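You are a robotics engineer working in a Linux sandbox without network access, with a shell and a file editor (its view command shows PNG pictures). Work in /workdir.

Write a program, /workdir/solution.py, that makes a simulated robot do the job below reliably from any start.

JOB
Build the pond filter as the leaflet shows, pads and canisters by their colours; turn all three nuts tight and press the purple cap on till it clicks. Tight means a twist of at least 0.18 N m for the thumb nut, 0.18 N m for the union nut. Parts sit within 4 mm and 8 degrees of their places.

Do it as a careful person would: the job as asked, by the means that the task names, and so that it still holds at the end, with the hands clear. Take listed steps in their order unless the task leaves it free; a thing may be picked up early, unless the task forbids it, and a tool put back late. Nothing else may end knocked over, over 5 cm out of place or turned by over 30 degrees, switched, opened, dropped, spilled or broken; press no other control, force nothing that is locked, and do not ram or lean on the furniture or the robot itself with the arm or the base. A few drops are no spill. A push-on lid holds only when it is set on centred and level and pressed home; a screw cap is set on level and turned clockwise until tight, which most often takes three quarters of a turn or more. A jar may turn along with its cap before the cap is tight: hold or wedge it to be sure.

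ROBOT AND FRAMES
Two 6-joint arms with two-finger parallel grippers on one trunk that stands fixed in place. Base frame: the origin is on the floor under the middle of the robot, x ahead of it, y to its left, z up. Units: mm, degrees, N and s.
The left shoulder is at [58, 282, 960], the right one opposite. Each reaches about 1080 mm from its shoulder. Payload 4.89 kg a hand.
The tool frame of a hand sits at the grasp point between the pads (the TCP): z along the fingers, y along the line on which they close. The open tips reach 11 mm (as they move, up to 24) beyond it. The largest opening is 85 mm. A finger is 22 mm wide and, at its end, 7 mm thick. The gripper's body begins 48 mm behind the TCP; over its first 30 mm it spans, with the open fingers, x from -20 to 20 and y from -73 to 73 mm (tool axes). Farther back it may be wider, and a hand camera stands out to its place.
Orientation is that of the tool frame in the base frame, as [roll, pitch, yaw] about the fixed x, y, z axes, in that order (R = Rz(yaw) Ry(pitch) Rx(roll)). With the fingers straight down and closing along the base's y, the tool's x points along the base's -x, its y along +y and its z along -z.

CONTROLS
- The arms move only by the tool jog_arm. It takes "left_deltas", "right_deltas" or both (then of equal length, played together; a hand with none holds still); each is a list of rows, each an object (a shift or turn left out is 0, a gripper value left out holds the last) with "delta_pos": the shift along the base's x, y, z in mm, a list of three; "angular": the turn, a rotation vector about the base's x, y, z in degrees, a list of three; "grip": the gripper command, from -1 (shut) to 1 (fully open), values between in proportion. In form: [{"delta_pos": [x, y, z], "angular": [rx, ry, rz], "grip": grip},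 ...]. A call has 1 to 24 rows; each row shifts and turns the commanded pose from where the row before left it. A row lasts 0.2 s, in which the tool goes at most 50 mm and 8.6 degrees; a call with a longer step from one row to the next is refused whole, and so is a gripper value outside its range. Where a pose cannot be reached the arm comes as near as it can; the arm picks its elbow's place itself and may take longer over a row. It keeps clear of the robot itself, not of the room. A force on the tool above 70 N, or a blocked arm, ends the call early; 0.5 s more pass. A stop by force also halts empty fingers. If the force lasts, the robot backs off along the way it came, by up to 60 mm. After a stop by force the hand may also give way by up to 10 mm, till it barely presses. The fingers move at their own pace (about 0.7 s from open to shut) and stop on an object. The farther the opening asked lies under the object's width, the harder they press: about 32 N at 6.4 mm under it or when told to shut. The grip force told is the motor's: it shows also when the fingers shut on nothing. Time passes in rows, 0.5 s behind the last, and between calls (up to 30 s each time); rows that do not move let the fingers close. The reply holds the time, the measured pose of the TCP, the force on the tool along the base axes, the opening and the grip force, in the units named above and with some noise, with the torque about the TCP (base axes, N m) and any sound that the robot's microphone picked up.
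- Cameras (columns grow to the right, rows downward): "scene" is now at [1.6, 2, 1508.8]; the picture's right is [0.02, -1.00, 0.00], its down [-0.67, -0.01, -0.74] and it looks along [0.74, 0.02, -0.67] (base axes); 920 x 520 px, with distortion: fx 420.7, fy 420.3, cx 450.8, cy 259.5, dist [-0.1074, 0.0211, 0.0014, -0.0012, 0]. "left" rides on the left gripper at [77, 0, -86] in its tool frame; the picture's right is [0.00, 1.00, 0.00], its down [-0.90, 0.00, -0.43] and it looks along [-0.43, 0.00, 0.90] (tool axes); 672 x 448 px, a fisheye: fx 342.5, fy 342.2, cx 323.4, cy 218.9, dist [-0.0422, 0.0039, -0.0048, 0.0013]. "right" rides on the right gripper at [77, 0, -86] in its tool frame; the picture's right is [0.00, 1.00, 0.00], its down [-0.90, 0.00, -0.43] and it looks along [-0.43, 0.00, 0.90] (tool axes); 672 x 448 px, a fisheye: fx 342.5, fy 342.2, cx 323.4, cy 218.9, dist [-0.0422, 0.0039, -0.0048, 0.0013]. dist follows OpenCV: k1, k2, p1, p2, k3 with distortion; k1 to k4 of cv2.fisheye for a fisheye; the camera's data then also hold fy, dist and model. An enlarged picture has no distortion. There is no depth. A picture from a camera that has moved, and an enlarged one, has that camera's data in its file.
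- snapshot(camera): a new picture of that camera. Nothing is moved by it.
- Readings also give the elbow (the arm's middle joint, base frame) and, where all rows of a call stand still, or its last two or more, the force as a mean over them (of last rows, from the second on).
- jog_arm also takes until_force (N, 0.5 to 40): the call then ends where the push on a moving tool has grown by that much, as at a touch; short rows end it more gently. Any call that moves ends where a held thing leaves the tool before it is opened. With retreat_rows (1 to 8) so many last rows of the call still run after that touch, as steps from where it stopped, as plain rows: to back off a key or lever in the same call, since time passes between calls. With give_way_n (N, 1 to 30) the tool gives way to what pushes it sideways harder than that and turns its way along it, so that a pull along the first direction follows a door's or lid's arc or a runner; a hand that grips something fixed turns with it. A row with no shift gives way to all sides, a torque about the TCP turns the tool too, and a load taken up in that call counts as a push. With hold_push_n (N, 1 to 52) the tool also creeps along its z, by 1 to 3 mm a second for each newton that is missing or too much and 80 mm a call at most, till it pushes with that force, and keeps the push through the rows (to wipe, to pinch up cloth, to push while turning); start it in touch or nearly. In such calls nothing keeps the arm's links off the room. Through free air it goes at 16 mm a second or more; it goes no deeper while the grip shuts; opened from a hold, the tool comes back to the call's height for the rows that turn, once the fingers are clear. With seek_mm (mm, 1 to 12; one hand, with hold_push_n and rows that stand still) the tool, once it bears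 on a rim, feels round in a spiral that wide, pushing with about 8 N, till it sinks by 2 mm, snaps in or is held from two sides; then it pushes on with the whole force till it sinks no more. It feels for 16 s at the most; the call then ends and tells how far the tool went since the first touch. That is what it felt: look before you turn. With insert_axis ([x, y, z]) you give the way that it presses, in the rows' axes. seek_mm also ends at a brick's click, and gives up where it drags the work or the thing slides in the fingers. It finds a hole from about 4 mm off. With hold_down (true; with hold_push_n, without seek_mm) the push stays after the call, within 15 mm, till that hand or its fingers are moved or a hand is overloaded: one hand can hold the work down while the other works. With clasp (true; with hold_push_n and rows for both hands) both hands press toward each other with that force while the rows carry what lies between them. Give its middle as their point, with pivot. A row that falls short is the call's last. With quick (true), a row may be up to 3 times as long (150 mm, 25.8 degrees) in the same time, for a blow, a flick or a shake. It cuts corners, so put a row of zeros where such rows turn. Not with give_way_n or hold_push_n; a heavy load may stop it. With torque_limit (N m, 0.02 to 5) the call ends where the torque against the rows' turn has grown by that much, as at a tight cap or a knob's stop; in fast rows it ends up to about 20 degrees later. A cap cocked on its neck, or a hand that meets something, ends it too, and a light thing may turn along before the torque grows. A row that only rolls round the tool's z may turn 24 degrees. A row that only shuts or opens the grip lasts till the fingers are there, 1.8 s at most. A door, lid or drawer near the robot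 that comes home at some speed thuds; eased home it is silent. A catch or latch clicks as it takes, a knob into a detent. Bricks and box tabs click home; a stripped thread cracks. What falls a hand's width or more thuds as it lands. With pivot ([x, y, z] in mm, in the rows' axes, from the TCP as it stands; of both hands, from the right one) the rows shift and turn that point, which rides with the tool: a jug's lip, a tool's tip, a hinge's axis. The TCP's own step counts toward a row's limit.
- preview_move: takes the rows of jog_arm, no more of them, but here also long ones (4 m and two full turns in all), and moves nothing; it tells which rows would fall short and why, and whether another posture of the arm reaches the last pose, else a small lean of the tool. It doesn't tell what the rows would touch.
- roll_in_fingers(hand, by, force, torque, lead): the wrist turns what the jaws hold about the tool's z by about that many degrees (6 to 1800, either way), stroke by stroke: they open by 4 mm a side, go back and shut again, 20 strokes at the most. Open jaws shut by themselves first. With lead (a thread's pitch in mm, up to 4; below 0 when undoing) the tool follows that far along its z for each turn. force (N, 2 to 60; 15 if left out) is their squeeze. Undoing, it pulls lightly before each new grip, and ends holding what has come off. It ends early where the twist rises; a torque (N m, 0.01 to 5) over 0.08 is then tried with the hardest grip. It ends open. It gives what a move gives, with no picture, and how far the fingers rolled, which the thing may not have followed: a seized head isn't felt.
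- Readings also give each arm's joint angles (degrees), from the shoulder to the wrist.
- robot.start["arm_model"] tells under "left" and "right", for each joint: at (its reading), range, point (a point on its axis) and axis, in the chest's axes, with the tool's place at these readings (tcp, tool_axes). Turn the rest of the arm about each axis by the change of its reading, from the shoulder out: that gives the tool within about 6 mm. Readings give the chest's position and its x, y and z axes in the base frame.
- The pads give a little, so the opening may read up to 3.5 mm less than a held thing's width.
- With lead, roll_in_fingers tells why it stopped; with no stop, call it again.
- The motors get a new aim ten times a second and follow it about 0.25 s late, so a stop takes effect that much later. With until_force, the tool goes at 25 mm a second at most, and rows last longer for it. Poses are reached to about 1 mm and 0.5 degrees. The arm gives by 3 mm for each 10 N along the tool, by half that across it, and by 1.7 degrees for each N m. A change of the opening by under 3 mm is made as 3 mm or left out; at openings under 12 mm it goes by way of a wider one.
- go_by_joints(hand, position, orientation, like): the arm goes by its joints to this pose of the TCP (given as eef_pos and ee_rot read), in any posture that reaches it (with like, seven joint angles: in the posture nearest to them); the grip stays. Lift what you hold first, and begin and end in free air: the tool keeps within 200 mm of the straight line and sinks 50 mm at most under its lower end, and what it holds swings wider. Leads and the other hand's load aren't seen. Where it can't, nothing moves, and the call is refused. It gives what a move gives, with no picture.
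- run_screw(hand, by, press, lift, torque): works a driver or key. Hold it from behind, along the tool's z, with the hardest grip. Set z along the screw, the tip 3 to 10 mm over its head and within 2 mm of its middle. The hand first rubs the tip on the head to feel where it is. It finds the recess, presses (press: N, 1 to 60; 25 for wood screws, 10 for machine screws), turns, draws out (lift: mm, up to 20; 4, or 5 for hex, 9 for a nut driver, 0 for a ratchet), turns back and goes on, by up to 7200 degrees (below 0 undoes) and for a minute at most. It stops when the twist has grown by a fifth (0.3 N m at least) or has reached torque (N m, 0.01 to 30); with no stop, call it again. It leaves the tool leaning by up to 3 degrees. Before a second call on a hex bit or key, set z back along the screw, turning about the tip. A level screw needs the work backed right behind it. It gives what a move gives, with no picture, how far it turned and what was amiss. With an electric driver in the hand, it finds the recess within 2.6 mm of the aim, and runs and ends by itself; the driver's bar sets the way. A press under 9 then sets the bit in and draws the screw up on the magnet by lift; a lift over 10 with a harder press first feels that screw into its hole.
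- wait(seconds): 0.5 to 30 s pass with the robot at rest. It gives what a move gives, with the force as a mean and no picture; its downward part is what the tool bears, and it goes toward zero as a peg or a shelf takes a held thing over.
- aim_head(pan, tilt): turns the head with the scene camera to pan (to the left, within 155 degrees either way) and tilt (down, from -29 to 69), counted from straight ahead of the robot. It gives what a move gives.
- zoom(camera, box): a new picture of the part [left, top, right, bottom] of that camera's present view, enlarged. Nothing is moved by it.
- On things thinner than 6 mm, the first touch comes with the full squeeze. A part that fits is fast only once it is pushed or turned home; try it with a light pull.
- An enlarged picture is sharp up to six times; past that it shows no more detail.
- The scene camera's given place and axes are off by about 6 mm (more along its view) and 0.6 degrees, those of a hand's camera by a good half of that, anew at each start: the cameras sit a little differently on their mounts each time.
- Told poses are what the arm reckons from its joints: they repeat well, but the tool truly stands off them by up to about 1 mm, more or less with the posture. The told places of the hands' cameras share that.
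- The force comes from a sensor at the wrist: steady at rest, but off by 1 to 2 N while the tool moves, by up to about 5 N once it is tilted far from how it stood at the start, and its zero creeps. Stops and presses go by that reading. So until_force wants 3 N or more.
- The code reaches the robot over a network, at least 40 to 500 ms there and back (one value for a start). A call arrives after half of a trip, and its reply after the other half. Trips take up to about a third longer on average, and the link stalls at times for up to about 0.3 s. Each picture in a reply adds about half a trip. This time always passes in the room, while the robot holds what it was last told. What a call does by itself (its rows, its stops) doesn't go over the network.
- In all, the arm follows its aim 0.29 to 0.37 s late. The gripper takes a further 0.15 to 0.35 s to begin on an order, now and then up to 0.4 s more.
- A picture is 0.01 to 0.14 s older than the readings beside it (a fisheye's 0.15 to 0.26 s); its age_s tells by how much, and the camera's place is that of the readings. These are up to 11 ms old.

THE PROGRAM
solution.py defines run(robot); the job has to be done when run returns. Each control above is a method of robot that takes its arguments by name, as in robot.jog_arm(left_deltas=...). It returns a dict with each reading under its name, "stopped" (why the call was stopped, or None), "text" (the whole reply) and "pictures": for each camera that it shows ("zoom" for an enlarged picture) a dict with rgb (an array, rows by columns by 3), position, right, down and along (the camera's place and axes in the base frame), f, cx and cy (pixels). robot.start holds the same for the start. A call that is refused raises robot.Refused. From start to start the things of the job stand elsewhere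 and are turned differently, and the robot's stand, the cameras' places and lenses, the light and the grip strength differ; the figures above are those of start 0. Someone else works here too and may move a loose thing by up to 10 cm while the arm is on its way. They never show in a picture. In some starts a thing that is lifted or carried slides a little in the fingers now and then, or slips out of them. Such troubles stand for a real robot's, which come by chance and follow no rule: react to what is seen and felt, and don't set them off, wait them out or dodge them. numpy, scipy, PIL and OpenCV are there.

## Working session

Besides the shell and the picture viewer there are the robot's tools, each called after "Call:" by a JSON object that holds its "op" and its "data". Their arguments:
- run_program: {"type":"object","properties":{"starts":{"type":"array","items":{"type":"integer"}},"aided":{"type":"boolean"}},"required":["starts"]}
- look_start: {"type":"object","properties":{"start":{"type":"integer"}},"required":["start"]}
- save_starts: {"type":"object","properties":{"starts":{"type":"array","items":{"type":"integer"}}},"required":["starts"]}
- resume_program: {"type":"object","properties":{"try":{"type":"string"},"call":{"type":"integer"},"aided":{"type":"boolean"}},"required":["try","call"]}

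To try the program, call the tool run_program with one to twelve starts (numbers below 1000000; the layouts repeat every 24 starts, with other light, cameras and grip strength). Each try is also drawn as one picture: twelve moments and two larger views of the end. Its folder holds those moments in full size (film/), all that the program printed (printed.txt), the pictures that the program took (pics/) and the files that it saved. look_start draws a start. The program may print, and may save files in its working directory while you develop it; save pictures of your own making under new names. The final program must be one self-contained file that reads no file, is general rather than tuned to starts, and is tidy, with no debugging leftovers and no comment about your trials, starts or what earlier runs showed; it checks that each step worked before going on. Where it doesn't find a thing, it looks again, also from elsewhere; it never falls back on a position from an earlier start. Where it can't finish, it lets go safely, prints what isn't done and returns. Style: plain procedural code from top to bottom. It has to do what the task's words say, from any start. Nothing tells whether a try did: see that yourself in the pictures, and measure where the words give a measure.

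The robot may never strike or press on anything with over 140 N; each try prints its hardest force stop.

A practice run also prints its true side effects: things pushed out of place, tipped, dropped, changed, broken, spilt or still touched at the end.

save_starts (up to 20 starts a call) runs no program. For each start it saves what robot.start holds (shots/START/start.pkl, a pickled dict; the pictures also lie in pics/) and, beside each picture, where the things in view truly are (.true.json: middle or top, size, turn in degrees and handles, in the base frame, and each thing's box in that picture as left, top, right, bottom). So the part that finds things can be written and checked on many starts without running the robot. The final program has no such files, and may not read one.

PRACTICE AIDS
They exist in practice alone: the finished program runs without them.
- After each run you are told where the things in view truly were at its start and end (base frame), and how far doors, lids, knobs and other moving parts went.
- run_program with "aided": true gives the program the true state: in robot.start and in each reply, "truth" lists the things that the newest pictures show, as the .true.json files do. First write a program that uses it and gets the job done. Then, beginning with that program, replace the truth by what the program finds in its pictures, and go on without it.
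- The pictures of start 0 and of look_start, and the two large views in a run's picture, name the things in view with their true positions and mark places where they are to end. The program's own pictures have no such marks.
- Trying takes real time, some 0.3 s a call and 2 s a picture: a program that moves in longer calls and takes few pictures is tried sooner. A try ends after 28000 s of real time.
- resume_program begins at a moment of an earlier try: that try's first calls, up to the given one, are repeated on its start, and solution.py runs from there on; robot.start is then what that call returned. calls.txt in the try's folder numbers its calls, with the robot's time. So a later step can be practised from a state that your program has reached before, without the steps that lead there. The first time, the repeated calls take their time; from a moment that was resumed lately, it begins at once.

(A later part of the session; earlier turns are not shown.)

View /workdir/pics/a.png

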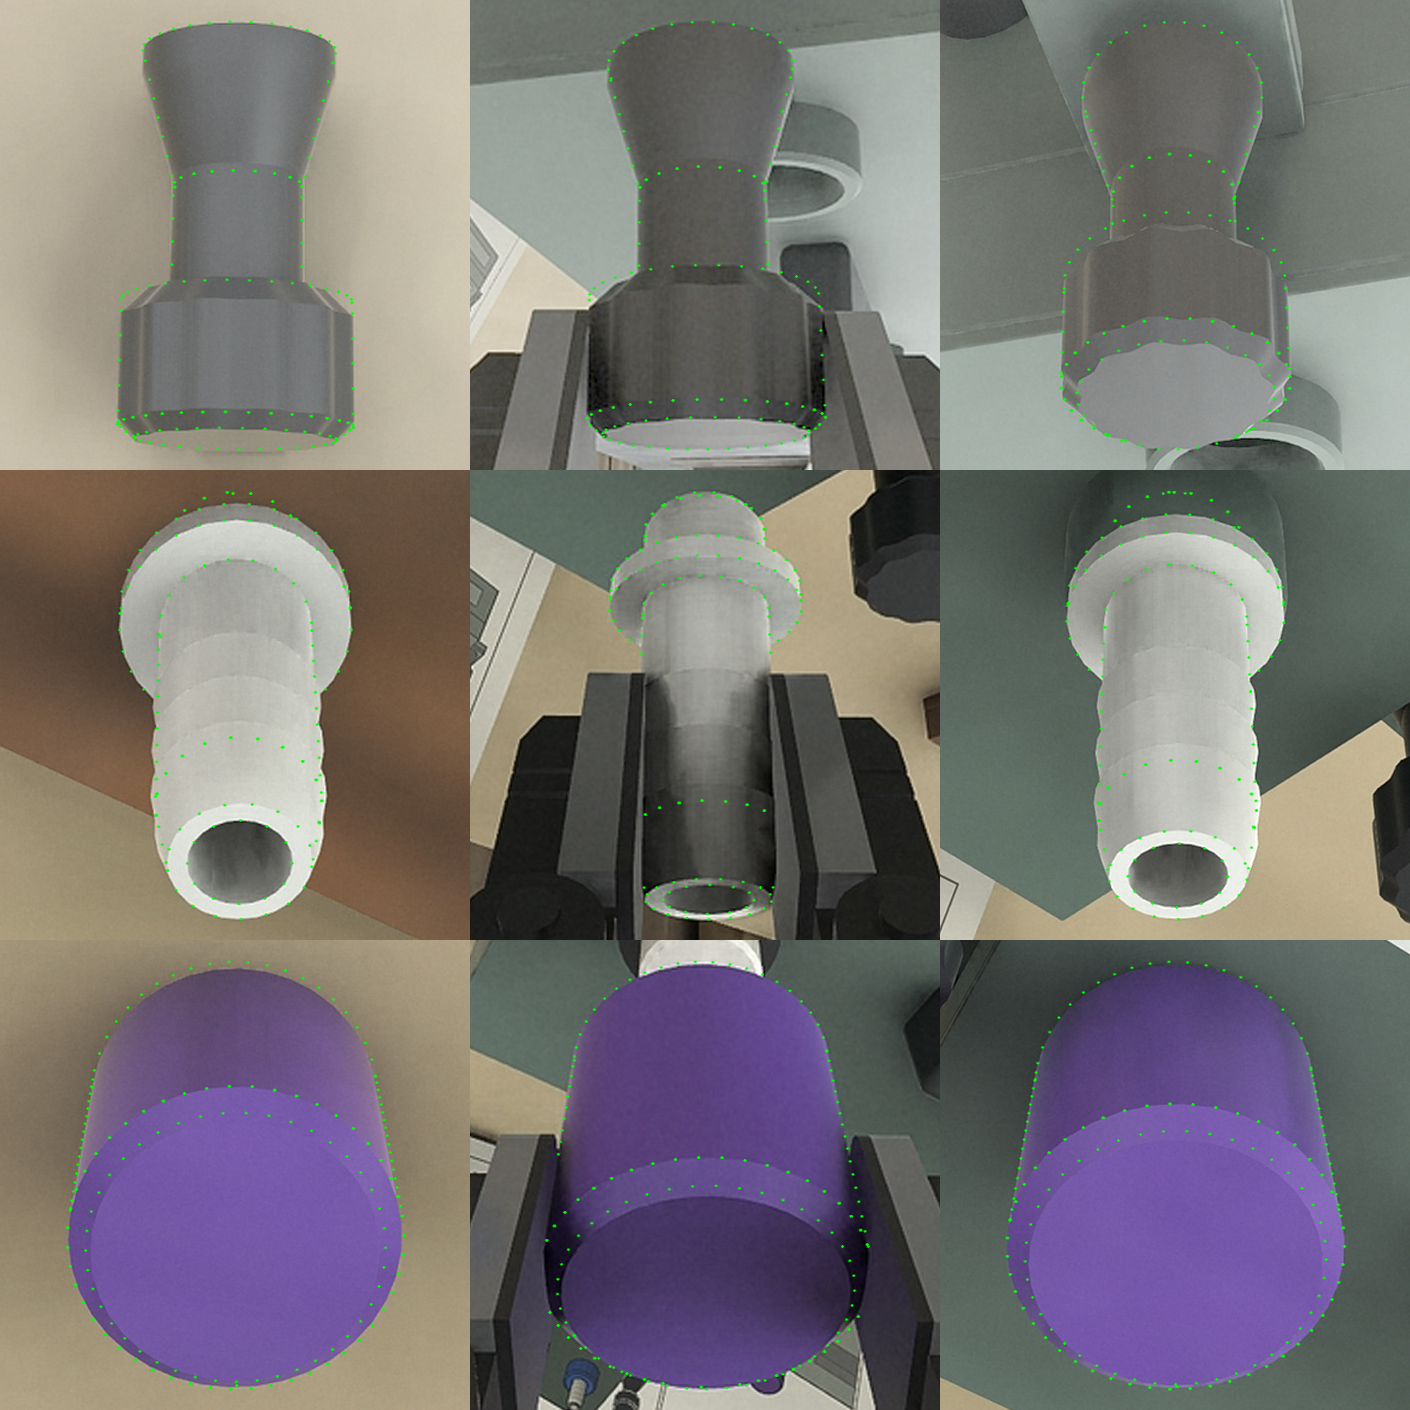

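```bash
cd /workdir && ls && wc -l src/*.py dev/*.py && cat build.sh && cat src/p1_shapes.py
```

```text
build.sh
dev
pics
pr.sh
resume.py
runs
shots
sm.sh
solution.py
src
start0
t1.py
t2.py
t3.py
t4.py
t5.py
t6.py
t7.py
   197 src/p1_shapes.py
    99 src/p2_arms.py
    63 src/p3_pictures.py
   104 src/p4_edges.py
   188 src/p5_search.py
   212 src/p6_planning.py
   139 src/p7_setup.py
   203 src/p8_handling.py
    66 src/p9_job.py
  1271 dev/S.py
    28 dev/dv.py
    19 dev/e1.py
    11 dev/e10.py
    23 dev/e11.py
    21 dev/e2.py
    24 dev/e3.py
    31 dev/e4.py
    19 dev/e5.py
     5 dev/e6.py
     5 dev/e7.py
    12 dev/e8.py
    19 dev/e9.py
    41 dev/f1.py
    22 dev/f2.py
    27 dev/f3.py
    42 dev/f4.py
    32 dev/f5.py
    35 dev/g1.py
    18 dev/g2.py
    25 dev/g3.py
    13 dev/g4.py
     9 dev/g5.py
    19 dev/g6.py
     5 dev/go.py
    22 dev/h1.py
     9 dev/h2.py
    13 dev/h3.py
    17 dev/h4.py
    14 dev/h5.py
    12 dev/h6.py
    39 dev/lib0.py
    43 dev/lib1.py
    69 dev/log.py
     8 dev/mont.py
     8 dev/show.py
     7 dev/tr.py
    99 dev/vis0.py
  3407 total
#!/bin/sh
cd /workdir && cat src/p*.py $@ > solution.py && cat src/p*.py > dev/S.py
"""Builds the pond filter in the order of its leaflet.

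Every part is described by a few simple solids. The head camera finds the parts by colour and
silhouette; a hand camera then measures each one by its edges, before it is taken, while it is
held and after it is seated. Lengths are in mm, angles in degrees and poses are 4 x 4 matrices
in the base frame. The dict `job` carries the robot and all that is known so far.
"""
import cv2
import numpy as np
from numpy.linalg import inv, norm
from scipy.spatial.transform import Rotation


# ---------------------------------------------------------------- poses

def frame(shift=(0, 0, 0), turn=(0, 0, 0)):
    pose = np.eye(4)
    pose[:3, :3] = cv2.Rodrigues(np.radians(np.asarray(turn, float)))[0]
    pose[:3, 3] = shift
    return pose


def nudge(six):
    return frame(six[:3], six[3:6])


def raised(pose, height):
    return frame([0, 0, height]) @ pose


def placed(pose, points):
    return np.asarray(points, float) @ pose[:3, :3].T + pose[:3, 3]


def turn_between(start, end):
    return Rotation.from_matrix(end[:3, :3] @ start[:3, :3].T).as_rotvec(degrees=True)


def unit(vector):
    return vector / (norm(vector, axis=-1, keepdims=True) + 1e-12)


def angle(one, other):
    return np.degrees(np.arccos(np.clip(np.dot(one, other), -1, 1)))


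def heading(pose):
    return np.degrees(np.arctan2(-pose[0, 1], pose[1, 1]))


# ---------------------------------------------------------------- solids

def block(xs, ys, zs, colour=None, edges=True):
    """A cuboid between the given limits; with no thickness it is a printed rectangle."""
    low, high = np.sort(np.array([xs, ys, zs], float)).T
    corners = np.array([[x, y, z] for x in sorted(xs) for y in sorted(ys) for z in sorted(zs)], float)
    flat = sum(bit for bit, size in zip((4, 2, 1), high - low) if size == 0)
    lines = [(corners[i], corners[i | bit]) for bit in (1, 2, 4) for i in range(8)
             if edges and not (i | bit) & flat and not i & bit]
    return dict(colour=colour, corners=corners, lines=lines, round=None, volume=np.prod(high - low),
                normals=np.vstack([np.eye(3), -np.eye(3)]), offsets=np.r_[high, -low])


def drum(radii, zs, colour=None, at=(0, 0), edges=True):
    """An upright cylinder or cone; with no height it is the rim of a hole."""
    (r0, r1), (z0, z1) = np.broadcast_to(radii, 2), zs
    steps = np.arange(24) * np.pi / 12
    spokes = np.c_[np.cos(steps), np.sin(steps), np.zeros(24)]
    corners = np.vstack([spokes * r0 + [*at, z0], spokes * r1 + [*at, z1]])
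    sides = unit(spokes + [0, 0, (r0 - r1) / max(z1 - z0, 1e-6)])
    return dict(colour=colour, corners=corners, lines=[], round=(r0, r1, z0, z1, at) if edges else None,
                volume=np.pi * r0 * r1 * (z1 - z0), normals=np.vstack([sides, [0, 0, 1], [0, 0, -1]]),
                offsets=np.r_[(sides * corners[:24]).sum(1) - .009 * max(r0, r1), z1, -z0])


def shifted(solid, pose):
    """A block moved to another pose within its shape."""
    normals = solid['normals'] @ pose[:3, :3].T
    return dict(solid, corners=placed(pose, solid['corners']), normals=normals,
                lines=[tuple(placed(pose, line)) for line in solid['lines']],
                offsets=solid['offsets'] + normals @ pose[:3, 3])


def corners_of(shape):
    return np.vstack([solid['corners'] for solid in shape])


def middle_of(shape):
    return np.average([solid['corners'].mean(0) for solid in shape], 0, [solid['volume'] for solid in shape])


def outline(shape, eye, step):
    """Points along the edges and silhouette lines of a shape seen from eye, and their directions."""
    points, directions = [], []
    for solid in shape:
        lines = list(solid['lines'])
        if solid['round']:
            r0, r1, z0, z1, at = solid['round']
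            for radius, z in {(r0, z0), (r1, z1)}:
                steps = np.linspace(0, 2 * np.pi, max(10, int(2 * np.pi * radius / step)), endpoint=False)
                points.append(np.c_[np.cos(steps), np.sin(steps), 0 * steps] * radius + [*at, z])
                directions.append(np.c_[-np.sin(steps), np.cos(steps), 0 * steps])
            if z1 > z0:
                x, y, z = eye - [*at, z0]
                spread = np.arccos(np.clip((r0 + (r1 - r0) * z / (z1 - z0)) / np.hypot(x, y), -1, 1))
                for side in (np.arctan2(y, x) - spread, np.arctan2(y, x) + spread):
                    spoke = np.array([np.cos(side), np.sin(side), 0])
                    lines.append((spoke * r0 + [*at, z0], spoke * r1 + [*at, z1]))
        for start, end in lines:
            count = max(1, int(norm(end - start) / step))
            points.append(start + np.outer((np.arange(count) + .5) / count, end - start))
            directions.append(np.tile(unit(end - start), (count, 1)))
    return np.vstack(points), np.vstack(directions)


def hidden(points, eye, shape):
    """Which points the shape hides from eye, all in the shape's own frame."""
    covered = np.zeros(len(points), bool)
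    for solid in shape:
        if solid['volume']:
            here = points @ solid['normals'].T - solid['offsets'] + .1
            there = solid['normals'] @ eye - solid['offsets'] + .1
            crossing = here / (here - there + 1e-12)
            enter = np.where(here > there, crossing, 0).max(1, initial=0)
            leave = np.where(here <= there, crossing, 1).min(1, initial=1)
            covered |= enter < leave
    return covered


# ---------------------------------------------------------------- the kit
# A shape's origin is the middle of its foot. In the box and lid, y runs from the UV end to the IN end.

def pad_shape(colour):
    return [block((-56.5, 56.5), (-9, 9), (0, 5.7), colour, edges=False),
            block((-58.4, 58.4), (-12, 12), (5.7, 57.2), colour),
            block((-53, 53), (-12, 12), (57.2, 60.4), colour),
            block((-15.8, 15.8), (-4.9, 4.9), (60.4, 82), colour)]


def canister_shape(colour):
    return [drum((17, 19), (0, 3), colour), drum(19, (3, 56), colour), drum((19, 17), (56, 58), colour),
            drum(8, (58, 80.5), colour), drum((8, 6.5), (80.5, 82), colour)]


def box_shape():
    shape = [block((-64, 64), (-124, 124), (0, 6), 'slate', edges=False),
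             dict(block((-64, 64), (-124, 124), (0, 65.4)), volume=0),
             block((-60, 60), (-120, 120), (65.4, 65.4))]
    for side in (1, -1):
        shape += [block((60 * side, 64 * side), (-124, 124), (0, 65.4), 'slate', edges=False),
                  block((-64, 64), (120 * side, 124 * side), (0, 65.4), 'slate', edges=False),
                  block((-15.8, 15.8), (124 * side, 156.7 * side), (57, 65.4), 'slate'),
                  drum(2.8, (65.4, 82), 'white', (0, 141 * side)),
                  drum(3, (6, 23.5), at=(30 * side, 65)), drum(3, (6, 23.5), at=(30 * side, 101))]
    return shape + [block((-64, -64), (-100, 40), (17, 51.4), 'paper'), block((-64, -64), (40, 100), (17, 51.4))]


def lid_shape():
    shape = [block((-64, 64), (-124, 124), (0, 32.6), 'slate'),
             block((-8, 8), (-35, 35), (32.6, 58), 'black', edges=False),
             drum(12.3, (32.6, 45.1), 'slate', (0, 83)), drum(8.9, (45.1, 45.1), at=(0, 83)),
             drum(16, (32.6, 42.1), 'slate', (0, -92)), drum(12.6, (42.1, 42.1), at=(0, -92)),
             block((-54, -34), (65, 101), (32.6, 32.6), 'white'),
             block((-54, -34), (-110, -74), (32.6, 32.6), 'white')]
    for side in (1, -1):
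        shape += [block((-15.8, 15.8), (124 * side, 156.7 * side), (0, 4.8), 'slate'),
                  drum(3.7, (4.8, 4.8), at=(0, 141 * side))]
    return shape


SHAPES = {
    'box': box_shape(),
    'lid': lid_shape(),
    'leaflet': [shifted(block((0, 3), (-212, 212), (1, 303), 'paper'), frame(turn=[0, 30, 0]))],
    'plate rack': [block((-70, 70), (-40, 40), (0, 19.6), 'wood')],
    'tube rack': [block((-28, 28), (-100, 100), (0, 39.6), 'wood')],
    'plate': [block((-56.3, 56.3), (-1, 1), (0, 4.5), 'white', edges=False),
              block((-59, 59), (-1.5, 1.5), (4.5, 60.1), 'white'),
              block((-15.8, 15.8), (-4.8, 4.8), (60.1, 82), 'white')],
    'blue pad': pad_shape('blue'),
    'green pad': pad_shape('green'),
    'red pad': pad_shape('red'),
    'brush': [drum(15.5, (0, 3), 'black'), drum(13, (3, 55), 'black', edges=False), drum(7, (56, 80.7), 'yellow'),
              drum((7, 5.7), (80.7, 82), 'yellow')],
    'black canister': canister_shape('black'),
    'white canister': canister_shape('white'),
    'thumb nut': [drum((12, 7.8), (0, 17), 'black'), drum(7.8, (17, 31), 'black'),
                  drum(13.7, (31, 45.5), 'black'), drum((13.7, 11.8), (45.5, 47), 'black'), drum(4.9, (0, 0))],
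    'hose tail': [drum((6.8, 8), (0, 1.5), 'white'), drum(8, (1.5, 11), 'white'), drum(12.2, (11, 14), 'white'),
                  drum(8, (14, 43), 'white'), drum((8, 6.8), (43, 51), 'white'), drum(4.9, (51, 51))],
    'union nut': [drum(17.7, (0, 17), 'blue'), drum((17.7, 16.7), (17, 18.7), 'blue'), drum(8.8, (18.7, 18.7)),
                  drum(16, (0, 0))],
    'sleeve': [drum((8, 11.5), (0, 5.5), 'white'), drum(11.5, (5.5, 92), 'white'),
               drum(15.4, (92, 104), 'black'), drum(8.9, (104, 104))],
    'lamp': [drum((3.9, 6.5), (0, 4.3), 'white'), drum(6.5, (4.3, 85), 'white'), drum(10.9, (85, 101), 'white')],
    'cap': [drum(19.8, (0, 43), 'purple'), drum((19.8, 17.5), (43, 45), 'purple'), drum(18.3, (0, 0))],
}
```

```bash
cd /workdir && cat src/p2_arms.py src/p3_pictures.py src/p4_edges.py
```

```text
# ---------------------------------------------------------------- the arms

SIDES = {'left': 1, 'right': -1}
SHOULDER = np.array([60, 420, 960.])
WRIST_BACK, WRIST_LINK, WRIST_ASIDE = 242, 100, 134
UPPER_ARM, FOREARM = 425, 392
FULL_STRETCH, FULL_ROLL = 812, 168
OPEN = 85
UP = np.array([0, 0, 1.])


def tip_reach(opening):
    """How far the fingertips stand beyond the TCP."""
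    return np.sqrt(57.15 ** 2 - (opening / 2 - 5.6) ** 2) - 33


def arm_axes(hand, wrist, pointing):
    """The directions along and across the arm's plane, and that of the link ahead of the forearm."""
    x, y, _ = wrist - SHOULDER * [1, SIDES[hand], 1]
    swing = np.arctan2(y, x) + SIDES[hand] * np.arcsin(min(1, WRIST_ASIDE / np.hypot(x, y)))
    cos, sin = np.cos(swing), np.sin(swing)
    link = np.array([-pointing[2] * cos, -pointing[2] * sin, pointing[0] * cos + pointing[1] * sin])
    return np.array([cos, sin, 0]), np.array([-sin, cos, 0]), link / np.sqrt(link @ link)


def posture(hand, tool):
    """How far the arm is stretched and how far its last joint is rolled at a pose of the tool."""
    wrist = tool[:3, 3] - WRIST_BACK * tool[:3, 2]
    along, _, link = arm_axes(hand, wrist, tool[:3, 2])
    reach = wrist - WRIST_LINK * link - SHOULDER * [1, SIDES[hand], 1]
    return np.hypot(reach @ along, reach[2]), np.degrees(np.arctan2(link @ tool[:3, 1], -link @ tool[:3, 0]))


def reachable(hand, tool, spare=0):
    stretch, roll = posture(hand, tool)
    return stretch <= FULL_STRETCH - spare and abs(roll) <= FULL_ROLL - spare


def tool_at(hand, point, pointing, roll):
    """The tool's pose at a point, drawn back toward the shoulder if that is out of reach."""
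    tool, pointing = frame(point), unit(np.asarray(pointing, float))
    for _ in range(6):
        along, _, link = arm_axes(hand, tool[:3, 3] - WRIST_BACK * pointing, pointing)
        tool[:3, :3] = np.c_[-link, np.cross(link, pointing), pointing] @ frame(turn=[0, 0, roll])[:3, :3]
        excess = posture(hand, tool)[0] - FULL_STRETCH
        if excess < .05:
            break
        tool[:3, 3] -= along * excess
    return tool


def call(job, control, **arguments):
    reply = getattr(job['robot'], control)(**arguments)
    if 'left_eef_pos' in reply:
        job['reading'] = reply
    job['heard'] += str(reply.get('heard', ''))
    return reply


def tool_now(job, hand):
    tool = frame(job['reading'][hand + '_eef_pos'] + SIDES[hand] * job['offset'])
    tool[:3, :3] = Rotation.from_euler('xyz', job['reading'][hand + '_ee_rot'], degrees=True).as_matrix()
    return tool


def opening_now(job, hand):
    return job['reading'][hand + '_width']


def follow(job, hand, path, opening=None, pace=45, rest=0, **options):
    """Sets the fingers, then jogs the tool through the poses of path. True if it got to the end unhindered.

    Rows are steps in tenths of a mm from the last aim, which is read anew whenever the arm has come to rest.
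    """
    rows = [] if opening is None else [{'grip': float(np.clip(2 * opening / OPEN - 1, -1, 1))}]
    last = job['aim'][hand]
    for goal in path:
        shift, turn = goal[:3, 3] - last[:3, 3], turn_between(last, goal)
        count = int(max(norm(shift) / pace, norm(turn) / (23 if options.get('quick') else 8.4))) + 1
        places = np.linspace(last[:3, 3], goal[:3, 3], count + 1).round(1)
        rows += [{'delta_pos': step.tolist(), 'angular': (turn / count).tolist()} for step in np.diff(places, axis=0)]
        last = goal
    rows += [{}] * rest
    job['aim'][hand] = last
    for first in range(0, len(rows), 24):
        reply = call(job, 'jog_arm', **{hand + '_deltas': rows[first:first + 24]}, **options)
        if reply['stopped'] or 'out of reach' in reply['text']:
            job['aim'][hand] = tool_now(job, hand)
            return False
    if rest > 2:
        job['aim'][hand] = tool_now(job, hand)
    return True


def set_fingers(job, hand, opening):
    follow(job, hand, [], opening)
    return opening_now(job, hand)


# ---------------------------------------------------------------- pictures

CAMERA_MOUNT = frame([76.8, 0, -85.9], [0, -25.47, 0]) @ frame(turn=[0, 0, 90])


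def camera_pose(picture):
    pose = frame(picture['position'])
    pose[:3, :3] = Rotation.from_matrix(np.c_[picture['right'], picture['down'], picture['along']]).as_matrix()
    return pose


def lens_pixels(lens, seen):
    """Where points given in a camera's frame lie in its plain, distorted picture."""
    off_axis = np.maximum(np.hypot(seen[:, 0], seen[:, 1]), 1e-6)
    if lens['model'] == 'fisheye':
        radius = np.minimum(np.arctan2(off_axis, seen[:, 2]), .8)
    else:
        radius = off_axis / np.maximum(seen[:, 2], 1)
    radius = radius * (1 + lens['dist'][0] * radius ** 2 + lens['dist'][1] * radius ** 4)
    return seen[:, :2] * (radius / off_axis)[:, None] * lens['f'] + [lens['cx'], lens['cy']]


def pixels(view, seen):
    """Where points given in a camera's frame lie in one of its enlarged pictures."""
    return seen[..., :2] / np.maximum(seen[..., 2:], 1) * view['f'] + view['centre']


def gripper_shape(opening):
    """The gripper with its camera, in the tool's frame."""
    tip, gap = tip_reach(opening), opening / 2
    shape = [block((-20, 20), (-43, 43), (-98, -48)), drum(39, (-190, -98)),
             block((-56, -32), (-18, 18), (-123, -83))]
    for side in (1, -1):
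        shape += [block((-11, 11), (side * gap, side * (gap + 7)), (tip - 38, tip - 2)),
                  block((-9, 9), (side * gap, side * (gap + 7)), (tip - 2, tip)),
                  block((-8, 8), (side * (gap + 7), side * (gap + 13.5)), (tip - 42, tip - 6)),
                  block((-14, 14), (side * gap, side * (gap + 16)), (tip - 50, tip - 37)),
                  block((-15, 15), (side * gap, side * (gap + 34)), (tip - 62, tip - 43)),
                  block((-19, 19), (side * gap / 2, side * (gap / 2 + 56)), (-55, tip - 60)),
                  block((-20, 20), (side * 43, side * 73), (-95, -55))]
    return shape


def look(job, camera, points):
    """An enlarged picture that takes in the given points, with the camera's calibrated pose."""
    lens = job['lens'][camera]
    view = dict(camera=camera, tool=np.eye(4), blinds=[], pose=job['mount'][camera])
    if camera in SIDES:
        tool, opening = tool_now(job, camera), opening_now(job, camera)
        view.update(tool=tool, opening=opening, pose=tool @ job['mount'][camera],
                    blinds=[(gripper_shape(opening + grow), tool @ frame([1, 0, 1])) for grow in (-1, 3)])
    spots = lens_pixels(lens, placed(inv(view['pose']), points))
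    size = np.array(lens['rgb'].shape[1::-1])
    low = np.clip(np.floor(spots.min(0)), 0, size - 24)
    high = np.clip(np.ceil(spots.max(0)), low + 24, size)
    picture = call(job, 'zoom', camera=camera, box=[int(edge) for edge in (*low, *high)])['pictures']['zoom']
    return dict(view, rgb=picture['rgb'], f=picture['f'], centre=np.array([picture['cx'], picture['cy']]))


def around(points, margin):
    return np.vstack([points + margin * axis for axis in np.vstack([np.eye(3), -np.eye(3)])])


# ---------------------------------------------------------------- measuring by edges

SAMPLES = np.arange(-16, 17)


def in_sight(view, seen):
    """Which points, given in the camera's frame, are in the picture and not covered by a blind."""
    spots = pixels(view, seen)
    clear = (seen[:, 2] > 20) & (spots > 5).all(1) & (spots < np.array(view['rgb'].shape[1::-1]) - 6).all(1)
    for shape, pose in view['blinds']:
        local = inv(pose) @ view['pose']
        extent = pixels(view, placed(inv(local), corners_of(shape)))
        near = clear & ((spots > extent.min(0)) & (spots < extent.max(0))).all(1)
        if near.any():
            clear[near] = ~hidden(placed(local, seen[near]), local[:3, 3], shape)
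    return clear


def probe(view, shape, seen, guess, reach):
    """Scans the picture across the visible outline of a shape, up to reach on either side.

    For each outline point it gives the place and clarity of the edges met, how the point moves
    with the guess, and the noise to be expected, all counted in steps of the scan.
    """
    pose = seen(guess)
    eye = inv(pose)[:3, 3]
    points, directions = outline(shape, eye, 1 + np.ptp(corners_of(shape)) / 80)
    keep = in_sight(view, placed(pose, points)) & ~hidden(points, eye, shape)
    if keep.sum() < 8:
        return None
    points, spots = points[keep], pixels(view, placed(pose, points[keep]))
    along = unit(pixels(view, placed(pose, points + .1 * directions[keep])) - spots)
    across = along[:, ::-1] * [1, -1]
    scale = view['f'] / np.median(placed(pose, points)[:, 2])
    stride = max(.5, reach * scale / 16)
    scan = spots[:, None] + stride * np.arange(-18, 19)[:, None] * across[:, None]
    (left, top), (right, bottom) = np.maximum(scan.min((0, 1)).astype(int) - 9, 0), scan.max((0, 1)).astype(int) + 9
    soft = cv2.GaussianBlur(view['rgb'][top:bottom, left:right].astype(np.float32), (0, 0), max(1, .8 * stride))
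    scan -= [left, top]
    colours = np.mean([cv2.remap(soft, (scan + shift * along[:, None]).astype(np.float32), None, cv2.INTER_CUBIC,
                                 borderMode=cv2.BORDER_REPLICATE) for shift in (-2, 0, 2)], 0)
    change = norm(colours[:, 2:] - colours[:, :-2], axis=2) / (colours[:, 1:-1].mean(2) + 40) / min(2 * stride, 2.5)
    before, clarity, after = change[:, :-2], change[:, 1:-1], change[:, 2:]
    places = SAMPLES + np.clip(.5 * (before - after) / np.minimum(before - 2 * clarity + after, -1e-9), -1, 1)
    clarity = clarity * ((clarity >= before) & (clarity > after) & (clarity > .02))
    slopes = np.stack([((pixels(view, placed(seen(guess + step), points)) - spots) * across).sum(1)
                       for step in .001 * np.eye(len(guess))], 1) / .001 / stride
    return places, clarity, slopes, np.full(len(points), np.hypot(.8, .3 * scale) / stride)


def fit(sightings, spread, reach):
    """Finds the corrections, expected within spread, that lay outlines onto the edges in pictures.

    A sighting is a view, a shape, and a function from the corrections to the shape's pose in the
    camera's frame. It also gives the share of the outlines that lies on edges in the end.
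    """
    spread = np.asarray(spread, float)
    guess, share = np.zeros(len(spread)), 0
    for stage, width in enumerate(np.geomspace(reach, 2, 5)):
        scans = [scan for scan in (probe(*sighting, guess, width) for sighting in sightings) if scan]
        if not scans:
            return guess, 0
        places, clarity, slopes, noise = (np.concatenate(column) for column in zip(*scans))
        rows, step = np.arange(len(noise)), np.zeros(len(spread))
        if stage == 0 and len(spread) <= 6:
            step = boldest_step(clarity, slopes, spread)
        independent = min(.3, 20 * 3 ** stage / len(noise))
        for window in (6, 5, 4, 3, 2.5, 2):
            window = np.maximum(window, 1.5 * noise)
            misses = places - (slopes @ step)[:, None]
            chosen = (np.sqrt(clarity) * np.exp(-.5 * (misses / window[:, None]) ** 2)).argmax(1)
            miss, trust = misses[rows, chosen], np.minimum(clarity[rows, chosen] / .08, 1)
            weighted = slopes.T * (independent * trust / (1 + (miss / window) ** 2) ** 2 / (window / 1.5) ** 2)
            step += np.linalg.solve(weighted @ slopes + np.diag(spread ** -2),
                                    weighted @ miss - (guess + step) / spread ** 2)
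        guess, share = guess + step, np.mean(trust * (abs(miss) < 1.5 * noise))
    return guess, share


def boldest_step(clarity, slopes, spread):
    """Of many corrections drawn from spread, the one that brings the most outline near to edges."""
    draws = np.random.default_rng(0).normal(size=(1500, len(spread))) * spread
    draws[0] = 0
    best = np.zeros((1, len(spread)))
    for size, blur in ((1, 1.5), (.3, 1), (.1, .8)):
        merit = cv2.GaussianBlur(np.sqrt(np.minimum(clarity, .3)), (9, 1), blur)
        merit[:, [0, -1]] = merit.mean()
        steps = np.resize(best, draws.shape) + size * draws
        columns = np.clip(steps @ slopes.T + 16.5, 0, 32).astype(int)
        worth = merit[np.arange(len(merit)), columns].mean(1) * np.exp(-.01 * ((steps / spread) ** 2).sum(1))
        best = steps[np.argsort(-worth)[:10]]
    return best[0]


def measure(views, shape, pose, spread, axes=None, reach=8):
    """Refines a shape's pose, which may be off by spread along and about the axes of a frame."""
    if axes is None:
        axes = frame(placed(pose, middle_of(shape)))
    local = inv(axes) @ pose
    sightings = [(view, shape, lambda six, base=inv(view['pose']) @ axes: base @ nudge(six) @ local) for view in views]
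    six, share = fit(sightings, spread, reach)
    return axes @ nudge(six) @ local, share
```

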